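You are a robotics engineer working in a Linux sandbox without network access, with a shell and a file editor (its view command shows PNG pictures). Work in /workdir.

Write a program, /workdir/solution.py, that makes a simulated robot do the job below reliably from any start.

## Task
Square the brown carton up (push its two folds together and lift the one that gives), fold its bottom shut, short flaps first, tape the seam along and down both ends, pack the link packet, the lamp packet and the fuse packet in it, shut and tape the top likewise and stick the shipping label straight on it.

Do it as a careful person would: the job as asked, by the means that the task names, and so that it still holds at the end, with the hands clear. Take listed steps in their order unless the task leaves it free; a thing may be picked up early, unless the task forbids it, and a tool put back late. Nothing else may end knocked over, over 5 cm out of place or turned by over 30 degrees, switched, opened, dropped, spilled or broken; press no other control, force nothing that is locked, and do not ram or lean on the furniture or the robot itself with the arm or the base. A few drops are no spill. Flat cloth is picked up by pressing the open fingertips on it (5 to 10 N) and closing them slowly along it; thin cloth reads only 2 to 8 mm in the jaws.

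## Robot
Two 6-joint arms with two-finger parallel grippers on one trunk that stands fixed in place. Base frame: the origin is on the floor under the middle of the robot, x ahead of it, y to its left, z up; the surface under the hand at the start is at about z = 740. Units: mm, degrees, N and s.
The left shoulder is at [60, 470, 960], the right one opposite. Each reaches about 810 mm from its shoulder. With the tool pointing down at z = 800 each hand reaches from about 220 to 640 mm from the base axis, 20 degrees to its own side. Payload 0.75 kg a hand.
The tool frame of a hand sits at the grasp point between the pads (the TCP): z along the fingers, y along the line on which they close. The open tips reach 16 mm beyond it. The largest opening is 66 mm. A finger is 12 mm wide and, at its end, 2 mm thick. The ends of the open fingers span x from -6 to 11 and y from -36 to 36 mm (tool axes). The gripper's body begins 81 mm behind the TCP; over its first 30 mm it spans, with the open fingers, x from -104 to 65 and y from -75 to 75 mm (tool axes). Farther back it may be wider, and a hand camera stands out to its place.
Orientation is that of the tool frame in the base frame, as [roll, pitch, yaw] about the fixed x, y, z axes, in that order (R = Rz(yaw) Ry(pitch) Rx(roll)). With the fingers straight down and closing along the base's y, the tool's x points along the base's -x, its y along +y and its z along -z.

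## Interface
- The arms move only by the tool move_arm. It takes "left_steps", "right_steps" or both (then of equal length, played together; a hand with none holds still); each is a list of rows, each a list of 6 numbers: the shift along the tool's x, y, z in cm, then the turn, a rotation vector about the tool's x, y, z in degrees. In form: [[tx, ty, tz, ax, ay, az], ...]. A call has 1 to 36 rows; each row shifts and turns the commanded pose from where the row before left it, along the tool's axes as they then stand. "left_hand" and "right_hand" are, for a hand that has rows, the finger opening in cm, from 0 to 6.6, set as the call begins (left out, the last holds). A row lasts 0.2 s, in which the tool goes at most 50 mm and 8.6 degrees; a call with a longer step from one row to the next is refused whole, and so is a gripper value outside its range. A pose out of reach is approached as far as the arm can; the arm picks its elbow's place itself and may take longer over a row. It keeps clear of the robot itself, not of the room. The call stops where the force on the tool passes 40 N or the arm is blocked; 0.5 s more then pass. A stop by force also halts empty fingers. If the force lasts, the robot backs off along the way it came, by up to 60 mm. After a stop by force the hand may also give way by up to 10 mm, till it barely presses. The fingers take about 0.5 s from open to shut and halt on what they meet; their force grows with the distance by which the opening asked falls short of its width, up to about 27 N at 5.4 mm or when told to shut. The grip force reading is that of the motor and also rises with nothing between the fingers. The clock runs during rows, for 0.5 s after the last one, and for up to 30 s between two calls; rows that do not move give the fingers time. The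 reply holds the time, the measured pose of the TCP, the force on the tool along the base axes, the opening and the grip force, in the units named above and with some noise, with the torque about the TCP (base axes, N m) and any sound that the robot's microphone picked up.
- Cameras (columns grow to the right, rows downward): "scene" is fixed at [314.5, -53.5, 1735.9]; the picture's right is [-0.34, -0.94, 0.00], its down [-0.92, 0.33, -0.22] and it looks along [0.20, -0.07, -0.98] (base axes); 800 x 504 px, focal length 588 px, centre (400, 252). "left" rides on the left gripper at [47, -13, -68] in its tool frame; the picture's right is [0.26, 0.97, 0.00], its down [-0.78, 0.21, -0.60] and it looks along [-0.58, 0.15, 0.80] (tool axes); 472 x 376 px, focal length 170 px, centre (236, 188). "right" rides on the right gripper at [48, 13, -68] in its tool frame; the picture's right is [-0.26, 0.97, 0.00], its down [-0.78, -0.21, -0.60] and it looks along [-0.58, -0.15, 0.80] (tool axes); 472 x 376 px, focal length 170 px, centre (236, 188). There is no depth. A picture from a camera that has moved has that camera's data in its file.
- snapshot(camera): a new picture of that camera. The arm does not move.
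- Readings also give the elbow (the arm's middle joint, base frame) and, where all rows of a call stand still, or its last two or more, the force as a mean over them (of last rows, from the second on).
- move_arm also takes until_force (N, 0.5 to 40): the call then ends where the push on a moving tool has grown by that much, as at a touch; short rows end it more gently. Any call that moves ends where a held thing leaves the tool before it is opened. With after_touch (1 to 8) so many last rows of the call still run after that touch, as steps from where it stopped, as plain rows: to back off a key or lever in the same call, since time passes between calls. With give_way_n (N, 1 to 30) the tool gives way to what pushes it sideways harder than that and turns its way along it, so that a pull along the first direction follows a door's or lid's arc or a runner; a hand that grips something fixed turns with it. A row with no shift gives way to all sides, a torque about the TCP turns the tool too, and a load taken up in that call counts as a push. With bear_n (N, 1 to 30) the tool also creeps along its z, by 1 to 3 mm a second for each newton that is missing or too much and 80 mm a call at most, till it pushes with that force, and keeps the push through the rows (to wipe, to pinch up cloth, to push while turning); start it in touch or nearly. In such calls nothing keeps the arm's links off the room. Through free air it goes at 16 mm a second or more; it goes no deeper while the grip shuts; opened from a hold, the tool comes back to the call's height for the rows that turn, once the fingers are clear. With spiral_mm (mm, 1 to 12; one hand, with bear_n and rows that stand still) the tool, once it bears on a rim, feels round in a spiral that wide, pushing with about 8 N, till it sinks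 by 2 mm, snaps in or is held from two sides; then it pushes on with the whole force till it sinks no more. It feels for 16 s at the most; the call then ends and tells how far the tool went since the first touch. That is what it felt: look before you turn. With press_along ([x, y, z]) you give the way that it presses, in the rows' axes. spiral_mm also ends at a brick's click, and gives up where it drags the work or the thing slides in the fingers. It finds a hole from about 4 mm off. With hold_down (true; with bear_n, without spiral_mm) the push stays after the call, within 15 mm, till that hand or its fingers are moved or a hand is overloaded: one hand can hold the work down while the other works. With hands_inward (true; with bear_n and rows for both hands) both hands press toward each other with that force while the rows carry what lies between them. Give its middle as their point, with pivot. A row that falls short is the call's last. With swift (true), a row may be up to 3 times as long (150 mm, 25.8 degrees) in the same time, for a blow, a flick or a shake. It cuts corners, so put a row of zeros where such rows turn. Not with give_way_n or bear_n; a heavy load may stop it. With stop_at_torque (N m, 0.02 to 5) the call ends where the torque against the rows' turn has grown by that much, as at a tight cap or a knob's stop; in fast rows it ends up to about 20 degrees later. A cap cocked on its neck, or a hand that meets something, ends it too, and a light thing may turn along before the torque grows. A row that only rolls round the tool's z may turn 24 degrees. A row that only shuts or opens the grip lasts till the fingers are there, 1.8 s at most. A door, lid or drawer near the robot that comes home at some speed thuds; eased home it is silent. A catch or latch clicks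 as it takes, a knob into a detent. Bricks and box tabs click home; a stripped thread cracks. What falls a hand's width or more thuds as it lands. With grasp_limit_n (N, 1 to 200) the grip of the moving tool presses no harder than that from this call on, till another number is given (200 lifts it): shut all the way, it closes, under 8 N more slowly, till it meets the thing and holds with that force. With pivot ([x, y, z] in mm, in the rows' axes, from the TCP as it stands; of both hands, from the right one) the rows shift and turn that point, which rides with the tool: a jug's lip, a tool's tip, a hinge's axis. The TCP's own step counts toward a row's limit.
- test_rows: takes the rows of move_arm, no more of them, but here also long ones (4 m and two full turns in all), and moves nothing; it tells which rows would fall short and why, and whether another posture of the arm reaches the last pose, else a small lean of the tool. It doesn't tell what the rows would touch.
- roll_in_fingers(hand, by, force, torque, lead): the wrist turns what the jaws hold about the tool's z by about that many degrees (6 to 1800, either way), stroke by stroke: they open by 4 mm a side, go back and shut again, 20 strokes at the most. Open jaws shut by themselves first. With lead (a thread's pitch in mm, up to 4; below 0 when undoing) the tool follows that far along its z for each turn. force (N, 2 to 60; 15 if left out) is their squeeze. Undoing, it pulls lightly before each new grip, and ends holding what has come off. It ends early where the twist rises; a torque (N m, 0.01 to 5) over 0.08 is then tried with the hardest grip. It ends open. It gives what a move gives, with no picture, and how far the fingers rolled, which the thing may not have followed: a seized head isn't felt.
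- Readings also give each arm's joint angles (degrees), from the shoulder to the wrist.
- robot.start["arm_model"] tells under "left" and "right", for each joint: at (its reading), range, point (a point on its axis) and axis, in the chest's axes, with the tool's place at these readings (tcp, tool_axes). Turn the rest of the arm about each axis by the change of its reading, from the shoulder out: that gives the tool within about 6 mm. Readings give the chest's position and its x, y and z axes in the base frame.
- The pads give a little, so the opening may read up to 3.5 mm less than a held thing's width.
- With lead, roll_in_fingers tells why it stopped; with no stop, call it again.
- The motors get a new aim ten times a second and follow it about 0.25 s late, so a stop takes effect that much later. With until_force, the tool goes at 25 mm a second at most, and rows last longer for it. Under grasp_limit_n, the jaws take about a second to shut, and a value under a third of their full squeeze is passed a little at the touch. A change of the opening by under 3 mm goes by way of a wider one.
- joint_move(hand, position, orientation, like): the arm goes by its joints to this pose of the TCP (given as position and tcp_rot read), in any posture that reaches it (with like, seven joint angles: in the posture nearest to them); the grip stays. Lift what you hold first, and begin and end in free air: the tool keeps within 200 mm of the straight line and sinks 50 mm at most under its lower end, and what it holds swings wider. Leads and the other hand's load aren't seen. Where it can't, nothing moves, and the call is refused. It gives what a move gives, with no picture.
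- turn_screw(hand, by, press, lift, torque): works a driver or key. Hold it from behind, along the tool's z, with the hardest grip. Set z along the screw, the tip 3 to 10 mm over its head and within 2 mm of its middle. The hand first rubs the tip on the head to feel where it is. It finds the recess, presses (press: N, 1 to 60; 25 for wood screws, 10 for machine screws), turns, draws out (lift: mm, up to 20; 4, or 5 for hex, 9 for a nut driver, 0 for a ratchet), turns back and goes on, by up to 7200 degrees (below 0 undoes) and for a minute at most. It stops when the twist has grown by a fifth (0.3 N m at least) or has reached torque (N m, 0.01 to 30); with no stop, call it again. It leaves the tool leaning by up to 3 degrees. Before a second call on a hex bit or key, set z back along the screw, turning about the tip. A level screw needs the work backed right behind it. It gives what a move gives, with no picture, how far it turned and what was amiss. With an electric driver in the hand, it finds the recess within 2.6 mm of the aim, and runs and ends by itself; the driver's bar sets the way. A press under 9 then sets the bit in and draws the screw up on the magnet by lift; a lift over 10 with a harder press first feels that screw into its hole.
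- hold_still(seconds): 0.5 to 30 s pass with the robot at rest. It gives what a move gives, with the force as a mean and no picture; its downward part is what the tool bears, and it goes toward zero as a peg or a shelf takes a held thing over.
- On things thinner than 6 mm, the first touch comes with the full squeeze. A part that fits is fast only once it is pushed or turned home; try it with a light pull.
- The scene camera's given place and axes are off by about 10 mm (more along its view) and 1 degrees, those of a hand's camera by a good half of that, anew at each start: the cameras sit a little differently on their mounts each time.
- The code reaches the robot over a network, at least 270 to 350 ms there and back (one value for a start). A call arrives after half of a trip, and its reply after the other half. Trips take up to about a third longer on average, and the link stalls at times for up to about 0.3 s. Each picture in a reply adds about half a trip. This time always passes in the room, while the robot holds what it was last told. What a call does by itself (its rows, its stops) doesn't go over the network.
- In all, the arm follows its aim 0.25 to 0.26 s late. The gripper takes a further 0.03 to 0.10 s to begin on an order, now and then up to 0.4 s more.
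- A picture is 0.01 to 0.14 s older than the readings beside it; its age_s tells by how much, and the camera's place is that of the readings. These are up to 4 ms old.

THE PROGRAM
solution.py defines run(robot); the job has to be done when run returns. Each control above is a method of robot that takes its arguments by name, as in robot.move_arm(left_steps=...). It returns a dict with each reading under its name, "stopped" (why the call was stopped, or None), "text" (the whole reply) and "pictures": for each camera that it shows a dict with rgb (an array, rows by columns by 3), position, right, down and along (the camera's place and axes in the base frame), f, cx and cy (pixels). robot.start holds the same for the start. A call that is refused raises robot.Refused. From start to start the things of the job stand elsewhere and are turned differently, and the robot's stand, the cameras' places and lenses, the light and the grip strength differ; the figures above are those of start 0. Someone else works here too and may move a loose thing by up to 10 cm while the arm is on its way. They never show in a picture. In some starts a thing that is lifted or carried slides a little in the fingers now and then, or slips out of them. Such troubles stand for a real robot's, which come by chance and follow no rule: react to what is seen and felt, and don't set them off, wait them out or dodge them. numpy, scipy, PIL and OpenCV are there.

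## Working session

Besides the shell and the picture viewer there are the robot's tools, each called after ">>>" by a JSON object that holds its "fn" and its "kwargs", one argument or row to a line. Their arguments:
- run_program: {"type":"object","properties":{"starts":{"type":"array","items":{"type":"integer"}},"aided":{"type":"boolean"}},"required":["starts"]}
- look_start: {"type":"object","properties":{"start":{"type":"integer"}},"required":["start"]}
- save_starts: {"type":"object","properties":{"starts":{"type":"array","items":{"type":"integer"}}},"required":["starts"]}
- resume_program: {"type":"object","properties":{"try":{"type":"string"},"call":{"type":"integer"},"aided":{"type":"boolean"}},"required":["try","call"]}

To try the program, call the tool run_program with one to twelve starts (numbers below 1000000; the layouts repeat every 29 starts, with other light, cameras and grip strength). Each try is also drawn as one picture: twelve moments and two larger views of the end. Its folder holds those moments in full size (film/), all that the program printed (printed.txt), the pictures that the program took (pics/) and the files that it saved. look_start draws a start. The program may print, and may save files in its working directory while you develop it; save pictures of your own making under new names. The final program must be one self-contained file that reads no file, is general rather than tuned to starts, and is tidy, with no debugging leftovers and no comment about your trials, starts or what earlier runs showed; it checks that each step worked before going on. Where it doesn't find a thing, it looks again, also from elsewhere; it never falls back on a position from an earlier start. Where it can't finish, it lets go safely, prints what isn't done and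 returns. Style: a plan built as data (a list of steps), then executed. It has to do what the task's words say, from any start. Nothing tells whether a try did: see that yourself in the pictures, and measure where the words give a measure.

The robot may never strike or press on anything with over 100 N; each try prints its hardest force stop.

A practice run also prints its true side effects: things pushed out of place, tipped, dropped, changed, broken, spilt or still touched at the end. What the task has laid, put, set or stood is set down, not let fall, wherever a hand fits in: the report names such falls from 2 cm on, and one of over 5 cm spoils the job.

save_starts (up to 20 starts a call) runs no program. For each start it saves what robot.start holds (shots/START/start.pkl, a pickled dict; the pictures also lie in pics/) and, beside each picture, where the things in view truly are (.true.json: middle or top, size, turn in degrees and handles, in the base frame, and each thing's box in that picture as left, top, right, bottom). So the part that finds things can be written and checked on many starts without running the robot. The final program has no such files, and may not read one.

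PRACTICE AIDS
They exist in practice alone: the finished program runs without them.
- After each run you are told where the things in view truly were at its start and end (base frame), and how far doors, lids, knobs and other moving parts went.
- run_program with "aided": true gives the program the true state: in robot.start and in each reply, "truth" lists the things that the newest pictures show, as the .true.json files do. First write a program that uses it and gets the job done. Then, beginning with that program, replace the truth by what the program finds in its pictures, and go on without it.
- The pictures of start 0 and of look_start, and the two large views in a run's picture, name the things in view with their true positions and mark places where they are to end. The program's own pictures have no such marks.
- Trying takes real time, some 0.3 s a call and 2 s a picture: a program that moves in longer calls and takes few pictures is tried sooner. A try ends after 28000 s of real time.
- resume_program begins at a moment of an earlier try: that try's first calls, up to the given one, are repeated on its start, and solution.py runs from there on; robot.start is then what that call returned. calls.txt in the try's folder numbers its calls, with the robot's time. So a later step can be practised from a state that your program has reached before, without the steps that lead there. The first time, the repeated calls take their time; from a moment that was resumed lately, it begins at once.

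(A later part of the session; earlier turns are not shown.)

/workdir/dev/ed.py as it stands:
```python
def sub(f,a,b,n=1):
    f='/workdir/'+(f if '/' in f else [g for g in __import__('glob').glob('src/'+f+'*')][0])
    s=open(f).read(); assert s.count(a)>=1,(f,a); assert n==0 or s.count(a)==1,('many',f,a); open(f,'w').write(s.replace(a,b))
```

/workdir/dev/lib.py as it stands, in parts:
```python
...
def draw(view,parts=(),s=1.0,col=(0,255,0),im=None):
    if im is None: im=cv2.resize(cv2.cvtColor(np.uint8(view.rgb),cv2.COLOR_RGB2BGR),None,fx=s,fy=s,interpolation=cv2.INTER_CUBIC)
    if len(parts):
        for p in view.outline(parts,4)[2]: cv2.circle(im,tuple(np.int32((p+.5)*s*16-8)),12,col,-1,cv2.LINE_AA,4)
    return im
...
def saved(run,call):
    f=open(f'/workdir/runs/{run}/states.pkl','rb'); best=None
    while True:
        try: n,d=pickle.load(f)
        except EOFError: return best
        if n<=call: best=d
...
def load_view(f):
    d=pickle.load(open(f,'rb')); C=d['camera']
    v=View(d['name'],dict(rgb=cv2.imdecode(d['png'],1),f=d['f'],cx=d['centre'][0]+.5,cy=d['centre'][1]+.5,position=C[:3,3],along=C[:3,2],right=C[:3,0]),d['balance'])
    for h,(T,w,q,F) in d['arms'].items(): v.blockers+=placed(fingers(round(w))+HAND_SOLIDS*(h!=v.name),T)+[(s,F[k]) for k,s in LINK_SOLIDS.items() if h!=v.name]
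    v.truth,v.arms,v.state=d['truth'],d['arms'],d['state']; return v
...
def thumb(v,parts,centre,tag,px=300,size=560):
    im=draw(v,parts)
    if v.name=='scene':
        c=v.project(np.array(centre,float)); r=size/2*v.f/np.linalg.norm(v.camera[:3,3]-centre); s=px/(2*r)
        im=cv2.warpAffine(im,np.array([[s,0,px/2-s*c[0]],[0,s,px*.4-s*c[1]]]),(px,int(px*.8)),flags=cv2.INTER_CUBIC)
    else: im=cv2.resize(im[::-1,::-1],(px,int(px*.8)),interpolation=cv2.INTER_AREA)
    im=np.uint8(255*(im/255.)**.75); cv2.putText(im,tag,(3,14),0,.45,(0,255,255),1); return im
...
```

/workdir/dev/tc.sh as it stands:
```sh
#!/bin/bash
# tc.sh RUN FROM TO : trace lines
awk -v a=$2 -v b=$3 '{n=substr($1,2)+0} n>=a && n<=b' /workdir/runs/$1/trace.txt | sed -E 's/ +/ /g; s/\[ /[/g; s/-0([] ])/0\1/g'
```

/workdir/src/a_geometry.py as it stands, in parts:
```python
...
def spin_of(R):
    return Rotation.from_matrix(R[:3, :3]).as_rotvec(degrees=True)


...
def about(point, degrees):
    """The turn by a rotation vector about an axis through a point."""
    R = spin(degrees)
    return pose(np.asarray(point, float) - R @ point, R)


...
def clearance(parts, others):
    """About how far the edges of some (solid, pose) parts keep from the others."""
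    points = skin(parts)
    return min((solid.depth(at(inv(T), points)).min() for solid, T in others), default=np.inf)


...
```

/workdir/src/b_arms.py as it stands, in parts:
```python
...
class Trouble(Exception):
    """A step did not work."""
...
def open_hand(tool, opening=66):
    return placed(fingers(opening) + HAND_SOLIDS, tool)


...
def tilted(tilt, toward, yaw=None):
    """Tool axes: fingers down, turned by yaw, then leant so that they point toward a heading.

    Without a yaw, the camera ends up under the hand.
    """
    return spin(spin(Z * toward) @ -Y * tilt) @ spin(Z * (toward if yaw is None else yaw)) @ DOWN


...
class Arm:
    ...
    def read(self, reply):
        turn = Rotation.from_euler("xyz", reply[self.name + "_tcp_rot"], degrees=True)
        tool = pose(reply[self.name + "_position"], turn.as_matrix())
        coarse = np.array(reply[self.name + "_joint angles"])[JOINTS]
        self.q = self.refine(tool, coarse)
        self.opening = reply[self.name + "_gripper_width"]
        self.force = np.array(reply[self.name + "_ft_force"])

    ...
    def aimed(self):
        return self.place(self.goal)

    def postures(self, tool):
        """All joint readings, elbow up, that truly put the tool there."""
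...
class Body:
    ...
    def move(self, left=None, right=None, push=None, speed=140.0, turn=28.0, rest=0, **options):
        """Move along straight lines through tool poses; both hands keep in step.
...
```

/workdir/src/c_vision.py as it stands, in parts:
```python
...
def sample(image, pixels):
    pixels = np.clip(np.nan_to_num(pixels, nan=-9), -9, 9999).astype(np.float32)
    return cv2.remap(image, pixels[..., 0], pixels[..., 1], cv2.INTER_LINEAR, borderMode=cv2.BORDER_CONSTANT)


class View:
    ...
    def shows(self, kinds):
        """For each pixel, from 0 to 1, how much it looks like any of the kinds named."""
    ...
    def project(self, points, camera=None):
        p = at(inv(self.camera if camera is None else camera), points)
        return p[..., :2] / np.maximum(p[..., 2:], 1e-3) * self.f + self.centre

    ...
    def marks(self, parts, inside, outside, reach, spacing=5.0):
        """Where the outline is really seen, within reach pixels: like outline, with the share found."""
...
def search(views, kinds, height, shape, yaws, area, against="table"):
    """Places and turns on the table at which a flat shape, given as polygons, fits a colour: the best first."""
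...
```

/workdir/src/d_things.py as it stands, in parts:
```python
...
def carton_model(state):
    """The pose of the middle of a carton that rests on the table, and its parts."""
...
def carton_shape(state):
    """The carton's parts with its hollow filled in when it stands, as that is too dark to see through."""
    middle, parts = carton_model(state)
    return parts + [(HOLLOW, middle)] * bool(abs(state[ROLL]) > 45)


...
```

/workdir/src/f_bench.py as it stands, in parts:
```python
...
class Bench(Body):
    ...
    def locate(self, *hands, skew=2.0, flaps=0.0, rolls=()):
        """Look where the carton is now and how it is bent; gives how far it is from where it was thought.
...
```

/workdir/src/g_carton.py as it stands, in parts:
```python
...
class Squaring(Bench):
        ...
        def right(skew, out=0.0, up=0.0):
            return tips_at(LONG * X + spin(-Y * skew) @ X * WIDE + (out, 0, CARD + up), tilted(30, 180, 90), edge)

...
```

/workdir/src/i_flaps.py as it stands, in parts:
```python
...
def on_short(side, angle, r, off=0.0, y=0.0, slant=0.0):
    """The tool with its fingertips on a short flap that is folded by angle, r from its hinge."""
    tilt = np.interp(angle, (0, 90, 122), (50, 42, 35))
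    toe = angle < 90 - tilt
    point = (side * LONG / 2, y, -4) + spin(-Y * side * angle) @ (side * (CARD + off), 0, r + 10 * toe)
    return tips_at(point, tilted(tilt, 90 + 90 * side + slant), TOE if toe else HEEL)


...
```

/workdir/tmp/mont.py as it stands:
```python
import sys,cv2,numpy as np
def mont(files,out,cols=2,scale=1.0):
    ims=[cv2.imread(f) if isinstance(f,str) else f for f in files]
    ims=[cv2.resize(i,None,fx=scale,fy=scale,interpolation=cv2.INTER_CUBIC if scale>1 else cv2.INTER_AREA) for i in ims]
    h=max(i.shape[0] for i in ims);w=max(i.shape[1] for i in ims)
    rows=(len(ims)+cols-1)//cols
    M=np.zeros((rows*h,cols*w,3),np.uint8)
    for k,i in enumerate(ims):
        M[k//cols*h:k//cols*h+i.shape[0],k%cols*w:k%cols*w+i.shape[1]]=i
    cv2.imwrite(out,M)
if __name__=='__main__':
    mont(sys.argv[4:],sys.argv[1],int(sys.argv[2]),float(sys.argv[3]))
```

```bash
cd /workdir && cat > tmp/t_w2.py <<'E'
import sys; sys.path.insert(0,'/workdir/dev')
from lib import *
run=sys.argv[1]; ims=[]
for n in sys.argv[2:]:
    f=glob.glob(f'/workdir/runs/{run}/v{int(n):03d}_*.pkl')[0]; v=load_view(f)
    ims.append(thumb(v,carton_shape(v.state),(420,-170,800),f'{n} {v.name}',px=380))
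mont(ims,'/workdir/tmp/m.png',4)
E
python tmp/t_w2.py 068_start206 496 497 498 505 506 525 526 530 533 541 553 570; sed -n '/^52[1-9]/p' runs/068_start206/calls.txt | cut -c1-200
```

```text
521 986.5 s move_arm
522 990.1 s move_arm
523 991.6 s joint_move
524 994.5 s move_arm
525 994.8 s snapshot
526 995.4 s snapshot
527 999.1 s move_arm
528 1000.6 s joint_move
529 1004.4 s move_arm
```

View /workdir/tmp/m.png

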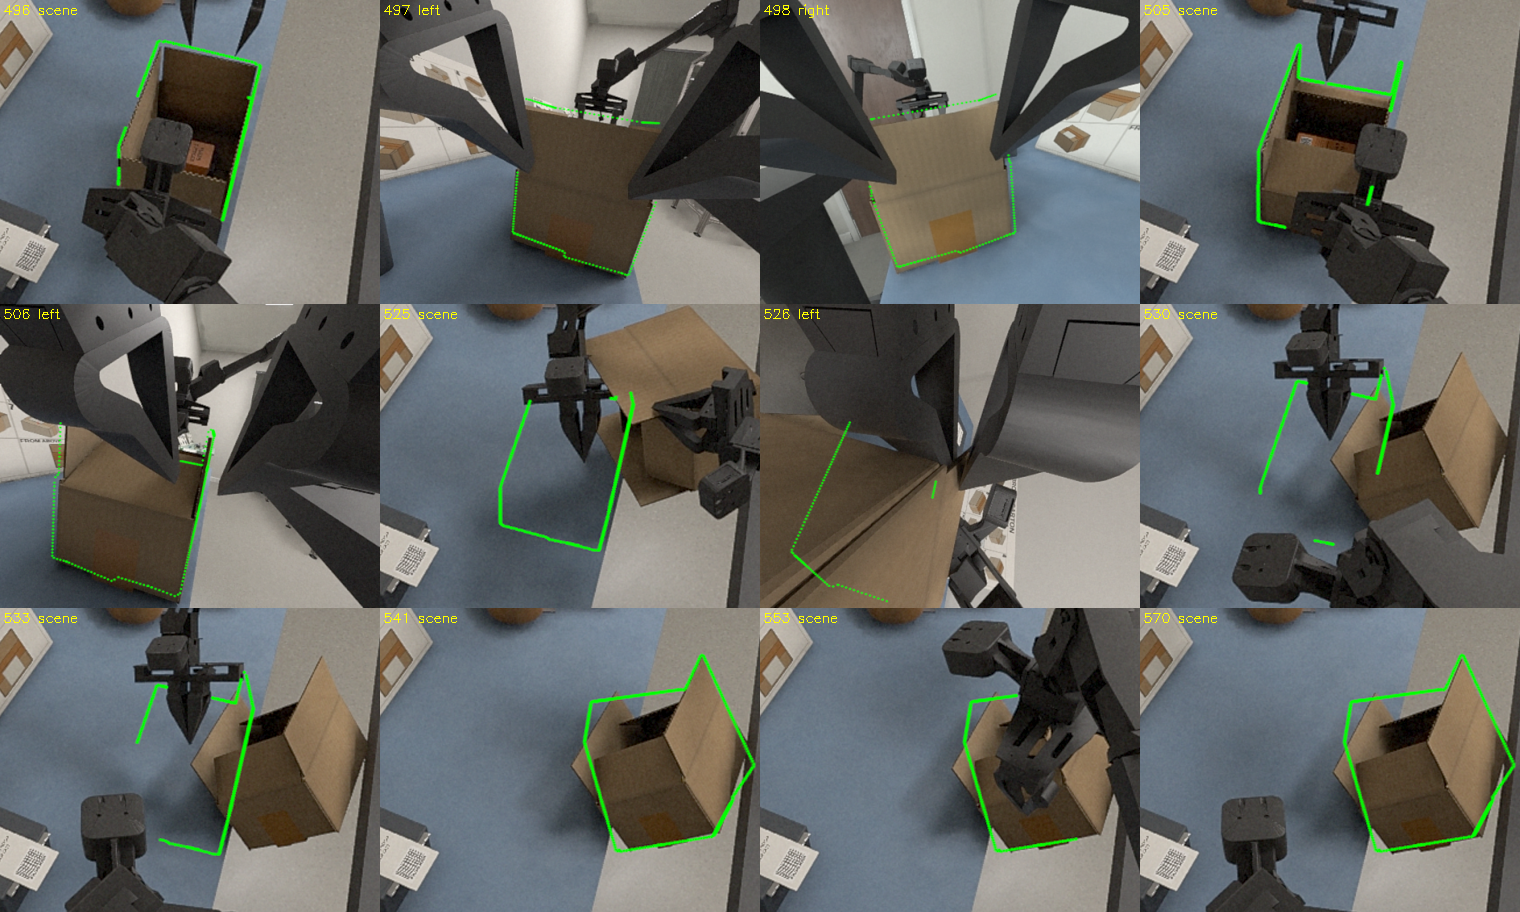

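```bash
cd /workdir && cat > tmp/t_ff.py <<'E'
import glob,re,numpy as np
for d in sorted(glob.glob('/workdir/runs/06[678]_start*')):
    L=[l for l in open(d+'/trace.txt')] if glob.glob(d+'/trace.txt') else []
    k=int(d.split('start')[-1]); o=''
    for i,l in enumerate(L):
        if 'fold_far:130' in l:
            s=''
            for m in L[i-3:i+1]:
                e=re.findall(r'([lr]) \[[^\]]*\] e\[([^\]]*)\]',m); s+=' '+'/'.join(str(int(x.split()[0])) for h,x in e)
            o+=f'{s:28s} z{e[-1][1].split()[2]:3s}|'
    print(k,k%29,o)
E
python tmp/t_ff.py; python - <<'E'
import sys; sys.path.insert(0,'/workdir/dev')
from lib import *
ims=[]
for n in (480,481,482,483,486,487):
    v=load_view(glob.glob(f'/workdir/runs/068_start206/v{n}_*.pkl')[0]); ims.append(thumb(v,(),(403,0,830),f'{n}',px=480,size=330))
mont(ims,'/workdir/tmp/m.png',3)
E
```

```text
153 8  0/1 0/-1 1/-1 -1            z-2 | 2/2 2/-4 3/-4 -4            z-3 |
154 9  1/1 1/-4 2/-4 -4            z-1 | 1/4 1/-4 1/-5 -5            z-2 |
155 10  3/-3 3/-6 4/-7 -7           z-2 | 2/3 2/-4 2/-7 -7            z-3 |
156 11  3/0 3/-4 4/-4 -4            z-2 |
157 12  1/0 1/-3 2/-3 -3            z-2 | 1/3 1/-3 2/-5 -5            z-3 |
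164 19  0/-3 0/-5 1/-5 -5           z-2 | 2/0 2/-5 2/-6 -6            z-3 | -1/-1 0/-3 0/-3 -3          z-3 |
165 20  2/-2 2/-4 2/-4 -4           z-2 | 0/3 0/-5 1/-5 -6            z-3 |
166 21  1/-2 1/-5 1/-6 -6           z-3 | 1/2 1/-4 2/-4 -5            z-3 |
167 22  2/0 3/-2 4/-3 -3            z-1 | 1/6 1/-4 2/-6 -6            z-2 |
168 23  1/-1 1/-4 2/-4 -4           z-2 | 2/3 3/-4 3/-6 -6            z-3 |
169 24  2/0 3/-4 4/-4 -4            z-2 | 2/-1 3/-4 3/-5 -5           z-3 |
170 25  2/1 2/-1 3/-2 -2            z-2 | 4/1 4/-5 4/-6 -6            z-3 |
171 26  1/0 1/-3 2/-3 -3            z-2 | 2/1 2/-4 3/-4 -4            z-3 |
172 27  2/-4 2/-4 3/-4 -4           z-2 | 3/6 4/-3 4/-5 -5            z-3 |
173 28  0/0 0/-4 1/-4 -4            z-2 | 1/1 1/-4 2/-5 -4            z-3 |
174 0  2/1 2/-2 2/-2 -2            z-1 | 3/3 3/-3 3/-4 -4            z-2 |
175 1  3/0 3/-4 3/-5 -5            z-2 | 2/1 2/-5 2/-7 -6            z-3 |
176 2  1/-1 1/-3 2/-4 -4           z-3 | 2/-3 2/-5 3/-6 -7           z-4 |
177 3  2/-1 4/-4 7/-5 -4           z-1 | 2/1 2/0 2/2 2               z-1 |
178 4  2/0 2/-4 3/-5 -5            z-2 | 2/-4 3/-6 3/-6 -6           z-2 |
179 5 
180 6  -1/0 0/-4 1/-4 -4           z-2 | 1/-4 1/-5 1/-6 -6           z-3 |
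181 7  3/1 4/-2 5/-2 -3            z-2 | 1/4 1/-4 1/-5 -5            z-3 |
185 11  1/1 2/-4 5/-3 -3            z-2 | 0/9 1/-2 2/-5 -6            z-5 |
182 8  1/0 1/-3 3/-2 -2            z-2 | 0/5 1/-3 2/-4 -4            z-3 |
183 9  1/0 1/-4 2/-4 -4            z-2 | 0/-3 1/-5 1/-6 -6           z-2 |
184 10  1/-1 1/-4 2/-3 -3           z-2 | 1/6 2/-2 2/-4 -4            z-3 |
186 12  2/-1 2/-4 5/-4 -5           z-2 | 0/3 1/-5 1/-6 -6            z-3 |
187 13  1/-1 1/-4 1/-4 -4           z-2 | 3/0 3/-5 3/-6 -6            z-3 |
188 14  3/3 4/-2 4/-3 -2            z-1 | 1/4 2/-4 2/-6 -6            z-2 |
189 15  0/-2 0/-4 1/-5 -4           z-2 | 1/0 1/-3 1/-5 -5            z-3 |
190 16  2/-4 3/-5 2/-5 -5           z-2 | 2/-2 3/-4 4/-5 -6           z-3 |
191 17  1/0 2/-4 3/-4 -4            z-2 | 2/3 2/-5 2/-6 -5            z-4 |
192 18 
206 3  1/-2 1/-6 3/-5 -5           z-2 | -1/10 -5/22 -17/24 21       z-5 |
208 5  1/2 2/-5 4/-5 -5            z-2 | 1/5 2/-4 2/-6 -6            z-3 |
```

View /workdir/tmp/m.png

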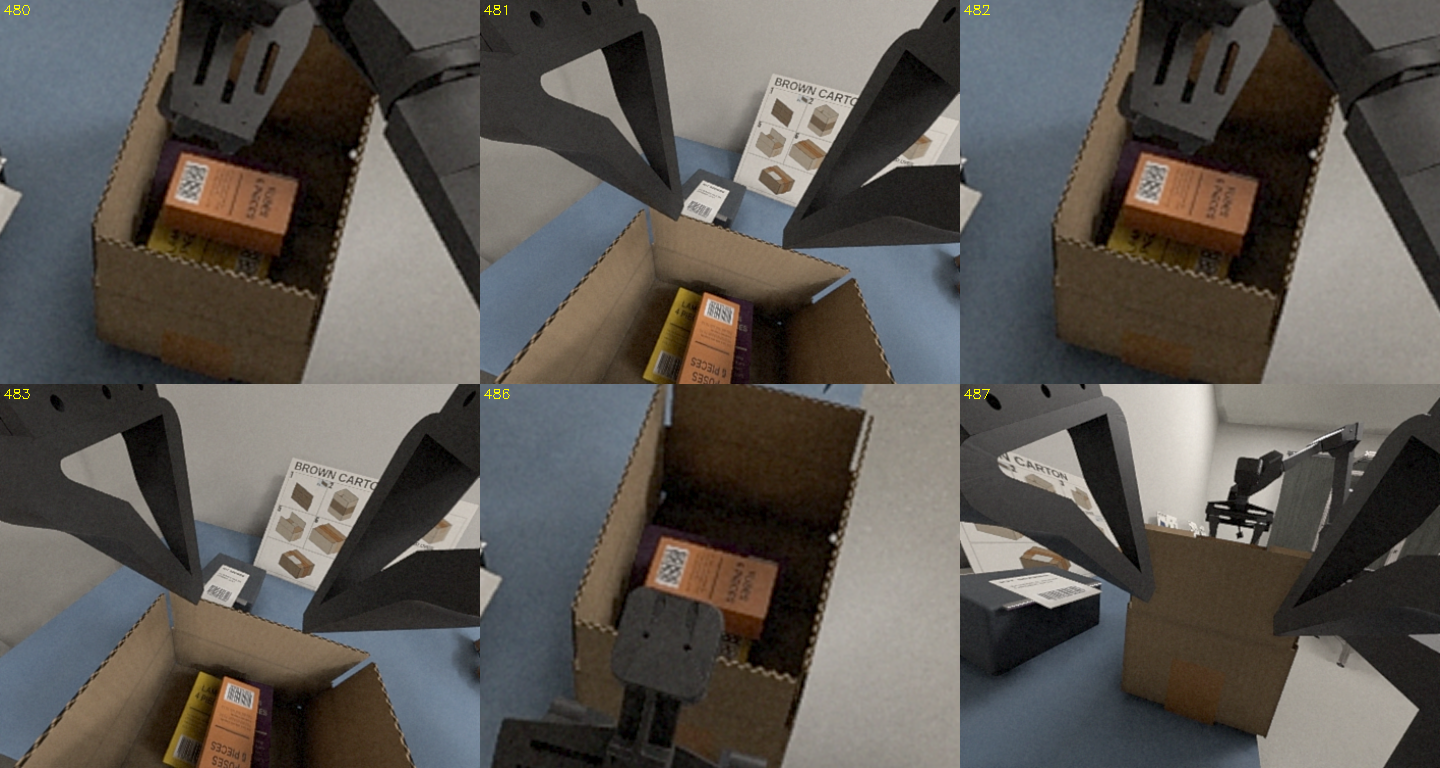

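```bash
cd /workdir && cat > tmp/t_ff.py <<'E'
import glob,re,numpy as np
for d in sorted(glob.glob('/workdir/runs/06[678]_start*')):
    L=[l for l in open(d+'/trace.txt')] if glob.glob(d+'/trace.txt') else []
    k=int(d.split('start')[-1]); o=''
    if k not in (206,177,185,172,167,184,182,178,183,176,180,173,208): continue
    for i,l in enumerate(L):
        if re.search('fold_shorts:81|catch_shorts:10[27]',l) or 'fold_far:125' in l and 'fold_far:125' not in L[i-1]:
            if 'fold_shorts:81' in l: o+='\n'+str(k)
            e=re.findall(r'([lr]) \[[^\]]*\] e\[([^\]]*)\]',l); o+=' |'+' '.join(f'{h}[{x:9s}]' for h,x in e)
    print(o,end='')
E
python tmp/t_ff.py; echo; dev/tc.sh 068_start206 234 252 | cut -c1-150; grep -h "stations" runs/068_start206/log.txt
```

```text
167 |l[3 1 3    ] r[ 1 -2 -1 ] |l[1 1 2    ] r[ 0  0 -1 ] |l[ 0 -0  1 ] |l[ 2  1 -0 ] r[-0 -0 -2 ]
167 |l[4 2 5    ] r[ 1 -2 -1 ] |l[2 1 3    ] r[ 0 -2  1 ] |l[2 0 3    ] |l[1 0 1    ] r[ 6 -4  0 ]
172 |l[3 2 0    ] r[ 2 -1 -2 ] |l[3 1 2    ] r[-1  1 -0 ] |l[1 0 1    ] |l[ 2 -0 -0 ] r[-4  2 -4 ]
172 |l[3 2 4    ] r[ 1 -2  1 ] |l[ 3 -0  2 ] r[-1  1  3 ] |l[3 1 3    ] |l[3 1 0    ] r[ 6 -5 -0 ]
173 |l[5 2 6    ] r[ 3 -1  0 ] |l[ 3 -0  2 ] r[ 1  1 -1 ] |l[ 1 -2 -0 ] |l[ 0 -2 -0 ] r[ 0 -1 -4 ]
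173 |l[3 1 5    ] r[ 2 -2  1 ] |l[2 0 2    ] r[ 1 -1  1 ] |l[2 0 1    ] |l[ 1 -0 -0 ] r[ 1 -3 -3 ]
176 |l[4 2 2    ] r[ 1 -1  0 ] |l[ 2 -0  1 ] r[ 1 -1  0 ] |l[-0 -1  1 ] |l[ 1 -1 -1 ] r[-1  1 -3 ]
176 |l[4 3 4    ] r[ 1 -1 -0 ] |l[0 1 0    ] r[-0 -2  1 ] |l[ 1 -0 -1 ] |l[ 2  0 -1 ] r[-3  4 -2 ]
177 |l[6 1 7    ] r[ 4 -2  3 ] |l[2 1 2    ] r[ 1 -1  1 ] |l[-0  0  0 ] |l[2 0 0    ] r[-1 -0 -2 ] |l[ 2 -0  1 ] r[ 1 -2 -4 ]
178 |l[4 2 3    ] r[ 1 -1 -0 ] |l[1 1 2    ] r[-1  0  0 ] |l[1 0 1    ] |l[ 2  0 -0 ] r[-0 -1 -2 ]
178 |l[4 1 3    ] r[ 1 -2 -1 ] |l[1 1 0    ] r[-0 -1  1 ] |l[ 0  0 -0 ] |l[ 2  0 -1 ] r[-4  3 -2 ]
180 |l[3 2 2    ] r[ 2 -2  0 ] |l[2 1 0    ] r[ 1 -2  0 ] |l[-1 -0  1 ] |l[-1  1 -1 ] r[-0 -3 -3 ]
180 |l[3 2 3    ] r[ 0 -2 -0 ] |l[1 1 3    ] r[ 1 -1  2 ] |l[ 2 -0  3 ] |l[ 1 -0  0 ] r[-4  2 -4 ]
185 |l[6 4 2    ] r[ 2 -2  1 ] |l[2 1 1    ] r[-1  0 -0 ] |l[ 1 -1  1 ] |l[ 1 -0 -0 ] r[ 1 -1 -3 ]
185 |l[5 2 2    ] r[ 2 -2 -0 ] |l[1 1 1    ] r[ 1 -1  1 ] |l[3 0 2    ] |l[ 0  1 -1 ] r[ 9 -8  4 ]
182 |l[5 3 6    ] r[ 1 -2 -1 ] |l[2 1 2    ] r[ 0 -1 -1 ] |l[-1 -1  2 ] |l[ 1 -1  1 ] r[ 0  0 -3 ]
182 |l[6 2 2    ] r[ 1 -2 -0 ] |l[ 0 -1  3 ] r[-0 -0 -1 ] |l[ 1 -1  2 ] |l[ 0 -0  0 ] r[ 5 -3 -0 ]
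183 |l[7 2 4    ] r[ 0 -1 -1 ] |l[3 0 1    ] r[-1 -0 -2 ] |l[ 0 -2  1 ] |l[ 1 -1 -0 ] r[-0 -1 -3 ]
183 |l[4 2 5    ] r[ 1 -2 -1 ] |l[-0  2  1 ] r[-0 -0 -0 ] |l[ 0  1 -0 ] |l[ 0  2 -1 ] r[-3  0 -3 ]
184 |l[2 2 2    ] r[ 1 -2 -1 ] |l[1 0 1    ] r[ 1 -1  0 ] |l[-0  0  1 ] |l[ 1  0 -1 ] r[-1 -1 -2 ]
184 |l[5 3 4    ] r[ 2 -2 -0 ] |l[1 1 3    ] r[ 2 -1 -0 ] |l[2 1 2    ] |l[ 1  1 -0 ] r[ 6 -6 -0 ]
206 |l[ 5  2 11 ] r[ 1 -3  2 ] |l[-0  2  2 ] r[-1  0 -1 ] |l[-1  1  1 ] |l[1 1 0    ] r[-2  1 -0 ]
206 |l[-1 -2 10 ] r[ 2 -1  2 ] |l[-2 -1  1 ] r[ 1 -2  2 ] |l[6 0 7    ] |l[-1  1 -1 ] r[ 10 -12  -0]
208 |l[4 2 4    ] r[-0 -2 -2 ] |l[ 1 -0  3 ] r[-2 -0 -1 ] |l[ 1 -2  2 ] |l[ 1 -1  2 ] r[ 2 -5 -1 ]
208 |l[6 3 4    ] r[-1 -3 -2 ] |l[2 1 2    ] r[ 0 -2  0 ] |l[2 1 1    ] |l[1 1 0    ] r[ 5 -6  1 ]
[234] settle:459 r [429 -290 942] e[1 0 0] F[1 0 1] w28 
[235] fold_shorts:81 l [432 -95 902] e[5 2 11] F[-4 4 5] w28 r [428 -232 893] e[1 -3 2] F[-4 0 4] w28 
[236] fold_shorts:87 l [426 -87 936] e[1 0 -1] F[10 -11 0] w28 r [424 -238 934] e[-3 1 -3] F[2 1 -4] w28 
[237] follow:333 l [387 -62 1037] e[0 1 -2] F[8 -8 1] w28 r [618 -330 1099] e[1 0 -3] F[2 -1 -4] w0 
[239] follow:333 l [351 -35 938] e[-2 0 0] F[-2 2 2] w28 r [452 -230 942] e[0 -1 -1] F[-6 -2 0] w0 
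[242] catch_shorts:98 l [349 -46 938] e[-2 -1 0] F[-4 6 1] w28 r [453 -228 943] e[-1 0 0] F[-6 -1 0] w0 
[243] settle:459 l [356 -46 940] e[5 0 2] F[-2 1 2] w28 
[244] settle:459 l [352 -43 936] e[0 2 -2] F[2 -1 1] w28 
[245] catch_shorts:101 l [352 -89 937] e[-1 1 -1] F[-5 8 -1] w28 
[246] catch_shorts:102 l [353 -103 911] e[0 2 2] F[-4 7 2] w28 r [451 -212 903] e[-1 0 -1] F[0 0 4] w0 
[247] catch_shorts:105 l [353 -103 911] e[-1 2 1] F[3 -5 3] w2 
[248] catch_shorts:107 l [355 -104 911] e[-1 1 1] F[-9 8 2] w2 
[249] catch_shorts:109 r [453 -211 1000] e[0 1 -4] F[1 1 -4] w0 
[250] fold_far:119 r [513 -172 966] e[2 -1 -4] F[16 5 0] w0 
[251] settle:459 r [510 -172 968] e[-1 -1 -1] F[3 1 -3] w0 
[252] fold_far:125 l [357 -104 911] e[1 1 0] F[-8 2 3] w2 r [477 -170 965] e[-2 1 0] F[16 3 2] w0 
DO choose_stations  call 35 t 77
```

```bash
cd /workdir && python - <<'E'
import sys; sys.path.insert(0,'/workdir/dev')
from lib import *
b=Job.__new__(Job); b.__dict__.update(saved('068_start206',502))
b.carton[9:]=0; C=carton_model(b.carton)[1]; longs=[C[8],C[10]]; walls=C[:4]
for slant in (0,10,16,22):
  for y in (0,15,30):
    o=''
    for a in (90,105,122):
        T=b.rim@on_short(-1,a,33,0,y*np.sign(slant or 1),slant); H=open_hand(T,28)
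        o+=f' | {a}: '+' '.join(f'{min(clearance([h],longs),clearance(longs,[h])):.0f}' for h in H[2:])+f' w{clearance(H[2:],walls):.0f} R{np.linalg.norm(at(T,-200*Z)-b.left.shoulder):.0f}'
    print(slant,y,o)
for r in (36,44,50):
    o=''
    for near in (0,42):
        T=b.rim@about(-Y * WIDE / 2, -X * near) @ on_short(-1, 89, r, 0, -WIDE / 2 - 1); o+=f' R{np.linalg.norm(at(T,-200*Z)-b.left.shoulder):.0f} {b.left.postures(T)}'
    print(r,o)
for n in (502,509,510,511,514):
    d=saved('068_start206',n); a=d['left']; print(n,a.q,a.goal-a.q,spin_of(a.now[:3,:3]@a.aimed[:3,:3].T))
for n in (235,246,247,248,252):
    d=saved('068_start206',n); a=d['left']; print(n,a.q,a.goal-a.q,spin_of(a.now[:3,:3]@a.aimed[:3,:3].T))
E
```

```text
0 0  | 90: 16 40 49 44 w44 R564 | 105: 11 40 42 44 w40 R571 | 122: 5 40 38 44 w35 R578
0 15  | 90: 17 38 49 30 w41 R574 | 105: 12 33 45 29 w36 R581 | 122: 5 27 37 29 w33 R587
0 30  | 90: 20 38 49 30 w41 R584 | 105: 12 33 45 28 w36 R591 | 122: 5 27 37 28 w33 R597
10 0  | 90: 12 38 51 38 w41 R551 | 105: 8 33 42 38 w36 R559 | 122: 2 31 37 38 w35 R567
10 15  | 90: 12 38 50 37 w41 R560 | 105: 6 36 42 35 w39 R568 | 122: 4 34 37 36 w35 R576
10 30  | 90: 17 38 49 35 w40 R570 | 105: 14 33 42 33 w36 R578 | 122: 7 27 39 34 w35 R585
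16 0  | 90: 12 38 46 34 w38 R545 | 105: 5 33 45 34 w36 R554 | 122: -2 27 39 34 w31 R562
16 15  | 90: 9 38 49 40 w37 R554 | 105: 3 37 46 39 w35 R563 | 122: 0 37 38 41 w35 R571
16 30  | 90: 11 38 52 39 w36 R563 | 105: 13 33 44 36 w34 R572 | 122: 9 27 36 38 w35 R580
22 0  | 90: 8 33 50 29 w36 R541 | 105: 1 28 42 29 w32 R550 | 122: -6 25 37 29 w31 R559
22 15  | 90: 4 33 48 34 w36 R549 | 105: -3 31 48 35 w32 R559 | 122: -5 33 42 36 w31 R567
22 30  | 90: 8 38 55 43 w36 R559 | 105: 7 34 47 39 w32 R568 | 122: 8 31 38 41 w30 R576
36  R523 [array([ 55.1,  44.3,  69.8,  40.4,  37.1, -56. ]), array([  55.1,   44.3,   69.8, -139.6,  -34.9,  124. ])] R591 [array([ 46.2,  67.5,  32.6,  58.1,  77. , -34.4]), array([  46.2,   67.5,   32.6, -121.9,  -74.8,  145.6])]
44  R530 [array([ 55.6,  45.7,  67.2,  39. ,  37.7, -54.1]), array([  55.6,   45.7,   67.2, -141. ,  -35.6,  125.9])] R597 []
50  R535 [array([ 55.9,  46.7,  65.1,  38. ,  38.3, -52.6]), array([  55.9,   46.7,   65.1, -142. ,  -36.2,  127.4])] R601 []
502 [ 54.1  51.7  54.5  13.5  40.5 -17.9] [-0.1  0.9 -0.2 -0.4  0.1  1.3] [-0.6 -0.8 -1. ]
509 [ 55.5  43.8  70.8  39.9  36.4 -55.1] [-0.2  0.   0.1  0.1 -0.  -0.2] [ 0.  -0.  -0.1]
510 [ 55.4  43.8  70.9  40.3  36.2 -55.3] [-0.1 -0.2  0.3  0.3 -0.1 -0.6] [0.1 0.1 0.1]
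511 [ 46.   64.1  37.4  57.9  74.6 -40.2] [ 0.2  1.1 -0.4  0.7  0.8  4.1] [-2.2 -4.2 -1.6]
514 [ 46.3  65.5  36.3  57.8  76.  -38.4] [-0.1 -0.3  0.7  0.8 -0.6  2.3] [-0.7 -2.1 -2.1]
235 [ 53.6  47.9  49.3  10.2  48.7 -12.8] [ 0.6  1.1 -0.5 -0.4  0.4  1.5] [-0.8 -1.1 -0.5]
246 [ 56.   38.7  67.   30.6  41.5 -45.2] [ 0.1  0.5 -0.4  0.1 -0.2  0.2] [ 0.1 -0.2 -0.2]
247 [ 55.9  38.6  67.4  31.3  41.1 -45. ] [ 0.   0.4 -0.5 -0.1  0.  -0.4] [0.  0.4 0.4]
248 [ 46.4  61.8  31.3  56.2  79.3 -29.1] [-0.1  0.7 -1.   0.5  0.2  1.8] [-0.4 -1.5 -0.9]
252 [ 46.3  63.1  28.7  56.   80.4 -27.6] [ 0.  -0.6  1.5  0.7 -0.8  0.4] [-0.1 -1.1 -0.9]
```

```bash
cd /workdir && python - <<'E'
import sys; sys.path.insert(0,'/workdir/dev')
from lib import *
ims=[]
for ns,c in (((496,497,498),499),((505,506),507)):
    st=saved('068_start206',c)['carton']; print(st)
    V=[load_view(glob.glob(f'/workdir/runs/068_start206/v{n}_*.pkl')[0]) for n in ns]
    for v in V:
        im=draw(v,carton_shape(st),s=1); m=v.marks(carton_shape(st),"card tape","table grey",8)
        for p in m[2]: cv2.circle(im,tuple(np.int32(p*16)),12,(0,0,255),-1,cv2.LINE_AA,4)
        k=np.uint8(255*np.dstack([v.shows('table'),v.shows('grey'),v.shows('card tape')]))
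        for x in (im,k):
            if v.name=='scene':
                cc=np.int32(v.project(np.array([420,-160,800.]))); x=cv2.resize(x[cc[1]-94:cc[1]+94,cc[0]-118:cc[0]+118],(472,376),interpolation=cv2.INTER_CUBIC)
            else: x=x[::-1,::-1]
            ims.append(cv2.resize(x,(380,303),interpolation=cv2.INTER_AREA))
mont(ims,'/workdir/tmp/m.png',4)
E
```

```text
[ 423.5 -162.   -89.9   90.    86.7   87.6   90.    86.4   90.     0.     0.     0.     0. ]
[ 422.  -159.1  -89.4   90.    91.5   87.6   90.    86.4   90.     2.    80.3    0.    80. ]
```

View /workdir/tmp/m.png

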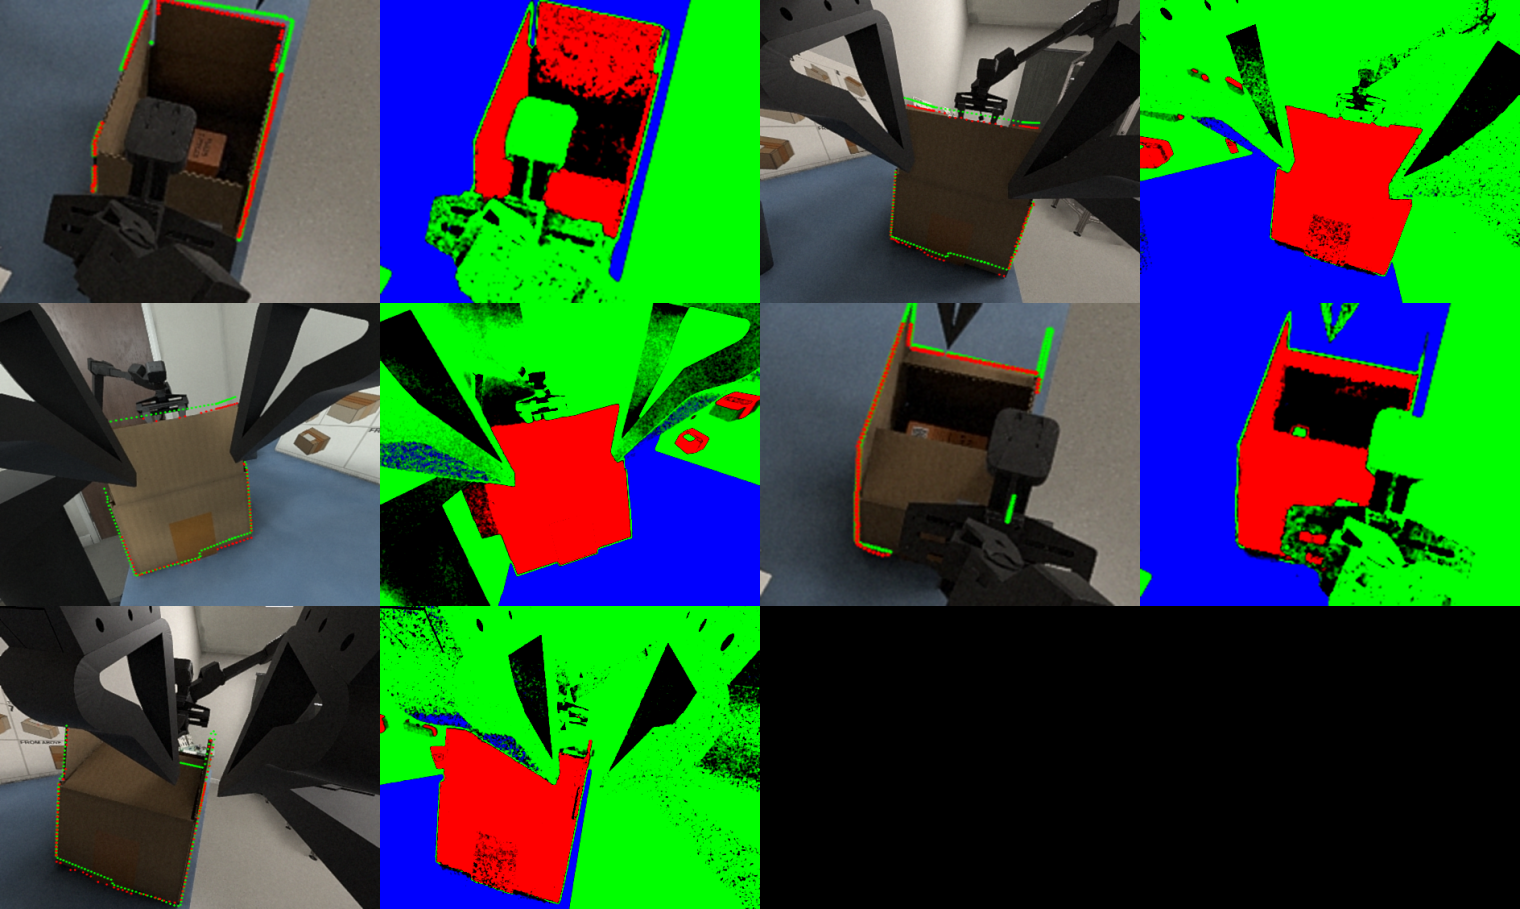

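```bash
cd /workdir && python - <<'E'
import sys; sys.path.insert(0,'/workdir/dev')
from lib import *
R=[]
for d in sorted(glob.glob('/workdir/runs/06[678]_start*')):
    L=open(d+'/trace.txt').readlines(); m=re.search(r'STEP 8.*call (\d+)',open(d+'/log.txt').read())
    if not m: continue
    st=saved(os.path.basename(d),int(m[1]))['carton']
    l=[l for l in L if 'fold_far:125' in l and int(l[1:].split(']')[0])>int(m[1])][0]; e=re.findall(r'e\[([^\]]*)\]',l)[1].split()[0]
    R.append((round(float(carton_model(st)[0][2,3]-791.5),1),int(e),d[-3:]))
print(sorted(R))
E
grep -n "locate(" src/*.py | grep -v def; sed -n 200,301p src/j_tape.py
```

```text
[(0.0, -4, '178'), (0.0, -4, '180'), (0.0, -3, '176'), (0.0, -2, '190'), (0.0, -1, '169'), (0.0, 0, '164'), (0.0, 0, '187'), (0.0, 0, '189'), (0.0, 1, '170'), (0.0, 1, '171'), (0.0, 1, '173'), (0.0, 1, '175'), (0.0, 2, '153'), (0.0, 2, '166'), (0.0, 3, '155'), (0.0, 3, '157'), (0.0, 3, '165'), (0.0, 3, '168'), (0.0, 3, '174'), (0.0, 3, '186'), (0.0, 3, '191'), (0.0, 4, '154'), (0.0, 4, '181'), (0.0, 4, '188'), (0.0, 5, '182'), (0.0, 5, '208'), (0.0, 6, '167'), (0.0, 6, '172'), (0.0, 6, '184'), (0.1, -3, '183'), (3.0, 9, '185'), (4.5, 10, '206')]
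src/g_carton.py:66:            self.locate(*HANDS, skew=0)
src/g_carton.py:71:            if self.locate(skew=0) > 15:
src/g_carton.py:88:        if self.locate(*HANDS, skew=0.1) > 15:
src/g_carton.py:164:        self.locate(*HANDS, skew=15)
src/g_carton.py:168:            self.locate(*HANDS, skew=15)
src/g_carton.py:175:            self.locate(*HANDS, skew=15)
src/g_carton.py:202:        if self.locate(*HANDS) > 20:
src/g_carton.py:214:        self.locate(*HANDS, skew=3, rolls={before} - {roll})
src/g_carton.py:236:        if self.locate(*HANDS, skew=4) > 20:
src/g_carton.py:246:        self.locate(*HANDS, skew=8)
src/g_carton.py:255:        self.locate(*HANDS, flaps=12, rolls={0, self.carton[ROLL] or roll} - {self.carton[ROLL]})
src/h_packets.py:253:            self.locate()
src/h_packets.py:256:            self.locate("left")
src/i_flaps.py:96:        self.locate("left", flaps=3)
src/i_flaps.py:153:        self.locate("left", flaps=8)
src/i_flaps.py:165:        self.locate("right", flaps=12)
src/j_tape.py:226:            self.locate("right", skew=0)
src/j_tape.py:286:        self.locate(*HANDS, flaps=12)
src/k_label.py:92:        self.locate("right")
src/k_label.py:117:        self.locate("right")
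    def roll(self, stops, offset=(0, 0, 0), speed=35.0):
        """Take the roller through its stops while the left hand bears against it; gives how far off it ends."""
        pushes = np.array([self.bear(spin(Y * way) @ X, force) for *_, way, force, _ in stops])
        self.move(right=self.roller_poses(stops, offset), speed=speed, rest=1,
                  push={"right": pushes, "left": HOLD - pushes[0] * (0.65, 0.65, 0)})
        return (at(self.right.now, self.right.spot) - at(self.right.aimed, self.right.spot)) @ self.rim[:3, :3]

    def press_on(self, stop):
        """Press the roller on an end wall; gives the offset of its way at which it bears with the whole force."""
        offset, inward = np.zeros(3), spin(Y * stop[3]) @ X
        for _ in range(3):
            miss = self.roll([stop], offset)
            offset = offset + inward * max(miss @ inward, -3) - Y * 0.6 * (miss + offset)
            if miss @ inward < 7:
                break
        return offset + inward * 3 * self.strips[self.upper_end]

    def cant(self):
        """How far the roller has yielded, judged by how far the handle pries the jaws open."""
        return np.interp(self.right.opening, (22.1, 22.5, 22.9, 24.2, 27), (13, 21.5, 26, 32, 41))

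    def hold_aside(self):
        """Lift the left fingers and set them down by the near hinge, out of the gun's way."""
        self.move(push={"left": 0 * Z}, rest=1)
        self.move(left=[raised(self.left.aimed, self.rim[2, 3] - TABLE + 24), self.holding(90, 20, 15)], speed=70)
        with contextlib.suppress(Trouble):
            self.locate("right", skew=0)
        self.move(left=self.holding(90, 20, 15))
        self.hold_flaps(20)

    def tape_first_end(self):
        """Roll up the left end and over its edge; a roller that hangs back at the edge is taken over it higher."""
        offset, (x, *_, cant) = self.press_on(UP_THE_FIRST_END[1]), UP_THE_FIRST_END[-1]
        offset = offset - X * 1.5 * max(0, self.cant() - 32)
        for first in (2, 4, 4):
            if x + (offset + self.roll(UP_THE_FIRST_END[first:], offset, 25))[0] + cant - self.cant() > -97:
                return
            offset = offset + (2, 0, 6)
        raise Trouble("the roller does not get over the edge")

    def tape_seam(self):
        self.hold_aside()
        if at(inv(self.rim) @ self.right.now, self.right.spot)[0] - self.cant() < -104:
            raise Trouble("the carton has slid from under the roller")
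        with contextlib.suppress(Trouble):
            self.gauge_gun(-7)
        self.roll(ALONG_THE_SEAM)

    def tape_last_end(self):
        """Meet the right end well below its edge, roll up to that and then down, and pull the tape over the blade."""
        offset = self.press_on(DOWN_THE_LAST_END[0])
        self.roll(DOWN_THE_LAST_END[1:], offset + Z * (self.cant() - 20), 22)
        self.roll(OFF_THE_BLADE, speed=90)

    def tear_tape(self):
        """Take the gun away while the carton is held down, or the tape would drag that along."""
        self.move(push={"right": 0 * Z})
        if self.left.push[2] > HOLD[2] / 2:
            self.hold_aside()
        x = at(inv(self.rim) @ self.right.now, self.right.spot)[0]
        self.move(right=self.roller_poses(OVER_THE_TOP[:4 if x < -75 else 1 if x < 60 else 0][::-1] + OFF_THE_BLADE[-1:]))

    def lay_tape(self):
        """One strip: up the left end, along the seam and down the right end."""
        self.reach(right=self.roller_poses(OVER_THE_TOP, 20 * Y)
                   + self.roller_poses(UP_THE_FIRST_END + ALONG_THE_SEAM + DOWN_THE_LAST_END))
        self.gauge_gun()
        self.move(right=self.roller_poses(OVER_THE_TOP, 20 * Y) + self.roller_poses(UP_THE_FIRST_END[:1]), speed=110)
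        self.gauge_gun()
        self.right.spot = self.roller[:3, 3]
        self.roll(UP_THE_FIRST_END[:1])
        self.settle("right")
        try:
            self.tape_first_end()
            self.tape_seam()
            self.tape_last_end()
        except Trouble:
            self.tear_tape()
            raise
        self.strips[self.upper_end] += 1
        self.withdraw("left")

    def check_tape(self):
        """Each hand looks at its end wall; the seam may show in any picture."""
        self.reach(**{name: self.rim @ tips_at((side * 190, 0, 10), tilted(48, 90 + 90 * side))
                      for name, side in SIDE.items()}, left_hand=6.6, right_hand=6.6)
        self.locate(*HANDS, flaps=12)
        if min(self.flap(NEAR), self.flap(FAR)) < 72:
            raise Trouble("the flaps have come open")
        self.carton[FLAPS[self.upper_end]] = 90
        views, depths = self.views(*HANDS), (11, 26, 46)[:3 if self.strips[self.upper_end] < 2 else 2]
        for view in views[1:]:
            if not tape_seen(view, self.rim, [(SIDE[view.name] * (LONG / 2 + CARD), 0, -d) for d in depths]).all():
                raise Trouble(f"tape is missing on the {view.name} end")
        seam = np.linspace((-90, 0, CARD), (90, 0, CARD), 10)
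        seen = np.any([tape_seen(view, self.rim, seam) for view in views], 0)
        if not seen.all():
            self.park()
            if not (seen | tape_seen(self.look("scene"), self.rim, seam)).all():
                raise Trouble("tape is missing along the seam")
```

```bash
cd /workdir && python - <<'E'
import sys; sys.path.insert(0,'dev')
from ed import sub
sub('g','''        self.locate(*HANDS, flaps=12, rolls={0, self.carton[ROLL] or roll} - {self.carton[ROLL]})
''','''        before = self.carton[ROLL]
        self.locate(*HANDS, flaps=12 * (before == roll), rolls={0, before or roll} - {before})
''')
sub('i','''def on_short(side, angle, r, off=0.0, y=0.0, slant=0.0):''','''def on_short(side, angle, r, off=0.0, y=0.0):''')
sub('i','tilted(tilt, 90 + 90 * side + slant), TOE','tilted(tilt, 90 + 90 * side), TOE')
sub('i','''        slant = {"left": np.interp(self.carton[0], (385, 425), (0, 22)), "right": 0}
        ways = {name: [self.rim @ on_short(side, a, 33, 20 * (k == 0), 0, slant[name]) for k, a in enumerate(angles)]
''','''        y = np.interp(self.carton[0], (385, 425), (0, -15))
        ways = {name: [self.rim @ on_short(side, a, 33, 20 * (k == 0), y) for k, a in enumerate(angles)]
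''')
sub('i','''                  push={name: -2 * Z for name in HANDS}, speed=40, rest=1)
''','''                  push={name: -2 * Z for name in HANDS}, speed=40, rest=1)
        self.move(push={"left": -(2 + 0.5 * np.clip(self.left.lag()[2], 0, 4)) * Z})
''')
sub('i','''            yielded = (at(self.left.now, TIP) - at(self.left.aimed, TIP)) * (1, 1, 0) * forked
            if np.linalg.norm(yielded) > 22:
                raise Trouble("the carton gives way to the push on its far flap")
''','''            yielded = self.left.lag() * (1, 1, 0) * forked
            if np.linalg.norm(yielded) > 22 or self.right.lag() @ self.rim[:3, 1] > 14:
                self.move(right=self.rim @ way[1::-1], push={name: 0 * Z for name in HANDS}, speed=80)
                raise Trouble("the far flap is stuck")
''')
sub('i','''        if (at(self.left.aimed, TIP) - at(self.left.now, TIP))[2] > 9:''','''        if self.left.lag()[2] < -9:''')
sub('b','''    def postures(self, tool):''','''    def lag(self, spot=TIP):
        """Where a spot of the tool is, from where it was sent."""
        return at(self.now, spot) - at(self.aimed, spot)

    def postures(self, tool):''')
sub('j','''        return (at(self.right.now, self.right.spot) - at(self.right.aimed, self.right.spot)) @ self.rim[:3, :3]''','''        return self.right.lag(self.right.spot) @ self.rim[:3, :3]''')
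sub('c','''        self.balance = np.array([-0.16, 0.15, 4.65]) if balance is None else balance
        for spread in (0.16, 0.08, 0.05):
            blue = (np.linalg.norm(tone[..., :2] - self.balance[:2], axis=2) < spread) & (tone[..., 2] > 3.9)
''','''        self.balance = self.table_tone(tone) if balance is None else balance
        for spread in (0.12, 0.08, 0.05):
            blue = (np.linalg.norm(tone[..., :2] - self.balance[:2], axis=2) < spread) & (tone[..., 2] > LIT)
''')
sub('c','''    def shows(self, kinds):''','''    def table_tone(self, tone):
        """The tone of the bluest part of what shows in front of the robot."""
        ground = np.stack(np.broadcast_arrays(*np.ogrid[320:640:6, -640:240:6], TABLE), -1)
        seen = sample(tone, self.project(ground)).reshape(-1, 3)
        seen = seen[seen[:, 2] > LIT]
        blueness = seen[:, 1] - seen[:, 0]
        return np.median(seen[blueness >= np.percentile(blueness, 60)], 0)

    def shows(self, kinds):''')
sub('c','''"red": ((0.85, -0.22), (1.7, -0.42), 0.22)}
''','''"red": ((0.85, -0.22), (1.7, -0.42), 0.22)}
LIT = 3.9       # log brightness under which a pixel is not used to tell a camera's colour cast
''')
E
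grep -n "\.aimed, " src/*.py | grep "\.now"; grep -n "View(" src/*.py; grep -n "rgb\|\.tone" src/[d-z]*.py; git log --oneline 2>/dev/null | head -3
```

```text
src/b_arms.py:154:        return at(self.now, spot) - at(self.aimed, spot)
src/e_calibrate.py:11:    view = View(arm.name, {"rgb": views[0].rgb, "f": views[0].f, "cx": views[0].centre[0] + 0.5,
src/f_bench.py:40:        view = View(name, self.robot.snapshot(camera=name)["pictures"][name], self.balance.get(name))
src/e_calibrate.py:10:    light = np.mean([np.minimum(view.rgb.max(2), 140) for view in views], 0).astype(np.float32)
src/e_calibrate.py:11:    view = View(arm.name, {"rgb": views[0].rgb, "f": views[0].f, "cx": views[0].centre[0] + 0.5,
src/h_packets.py:231:            seen = view.shows(name) * (view.tone[..., 2] > DARKEST[name])
src/j_tape.py:30:    tone = sample(cv2.GaussianBlur(view.tone, (0, 0), 1.2), view.project(at(rim, np.array(points)[:, None] + across)))
src/j_tape.py:46:        view.maps["red"] = np.maximum(view.shows("red"), (view.tone[..., 0] > 0.75) & (view.tone[..., 2] < -1.3))
```

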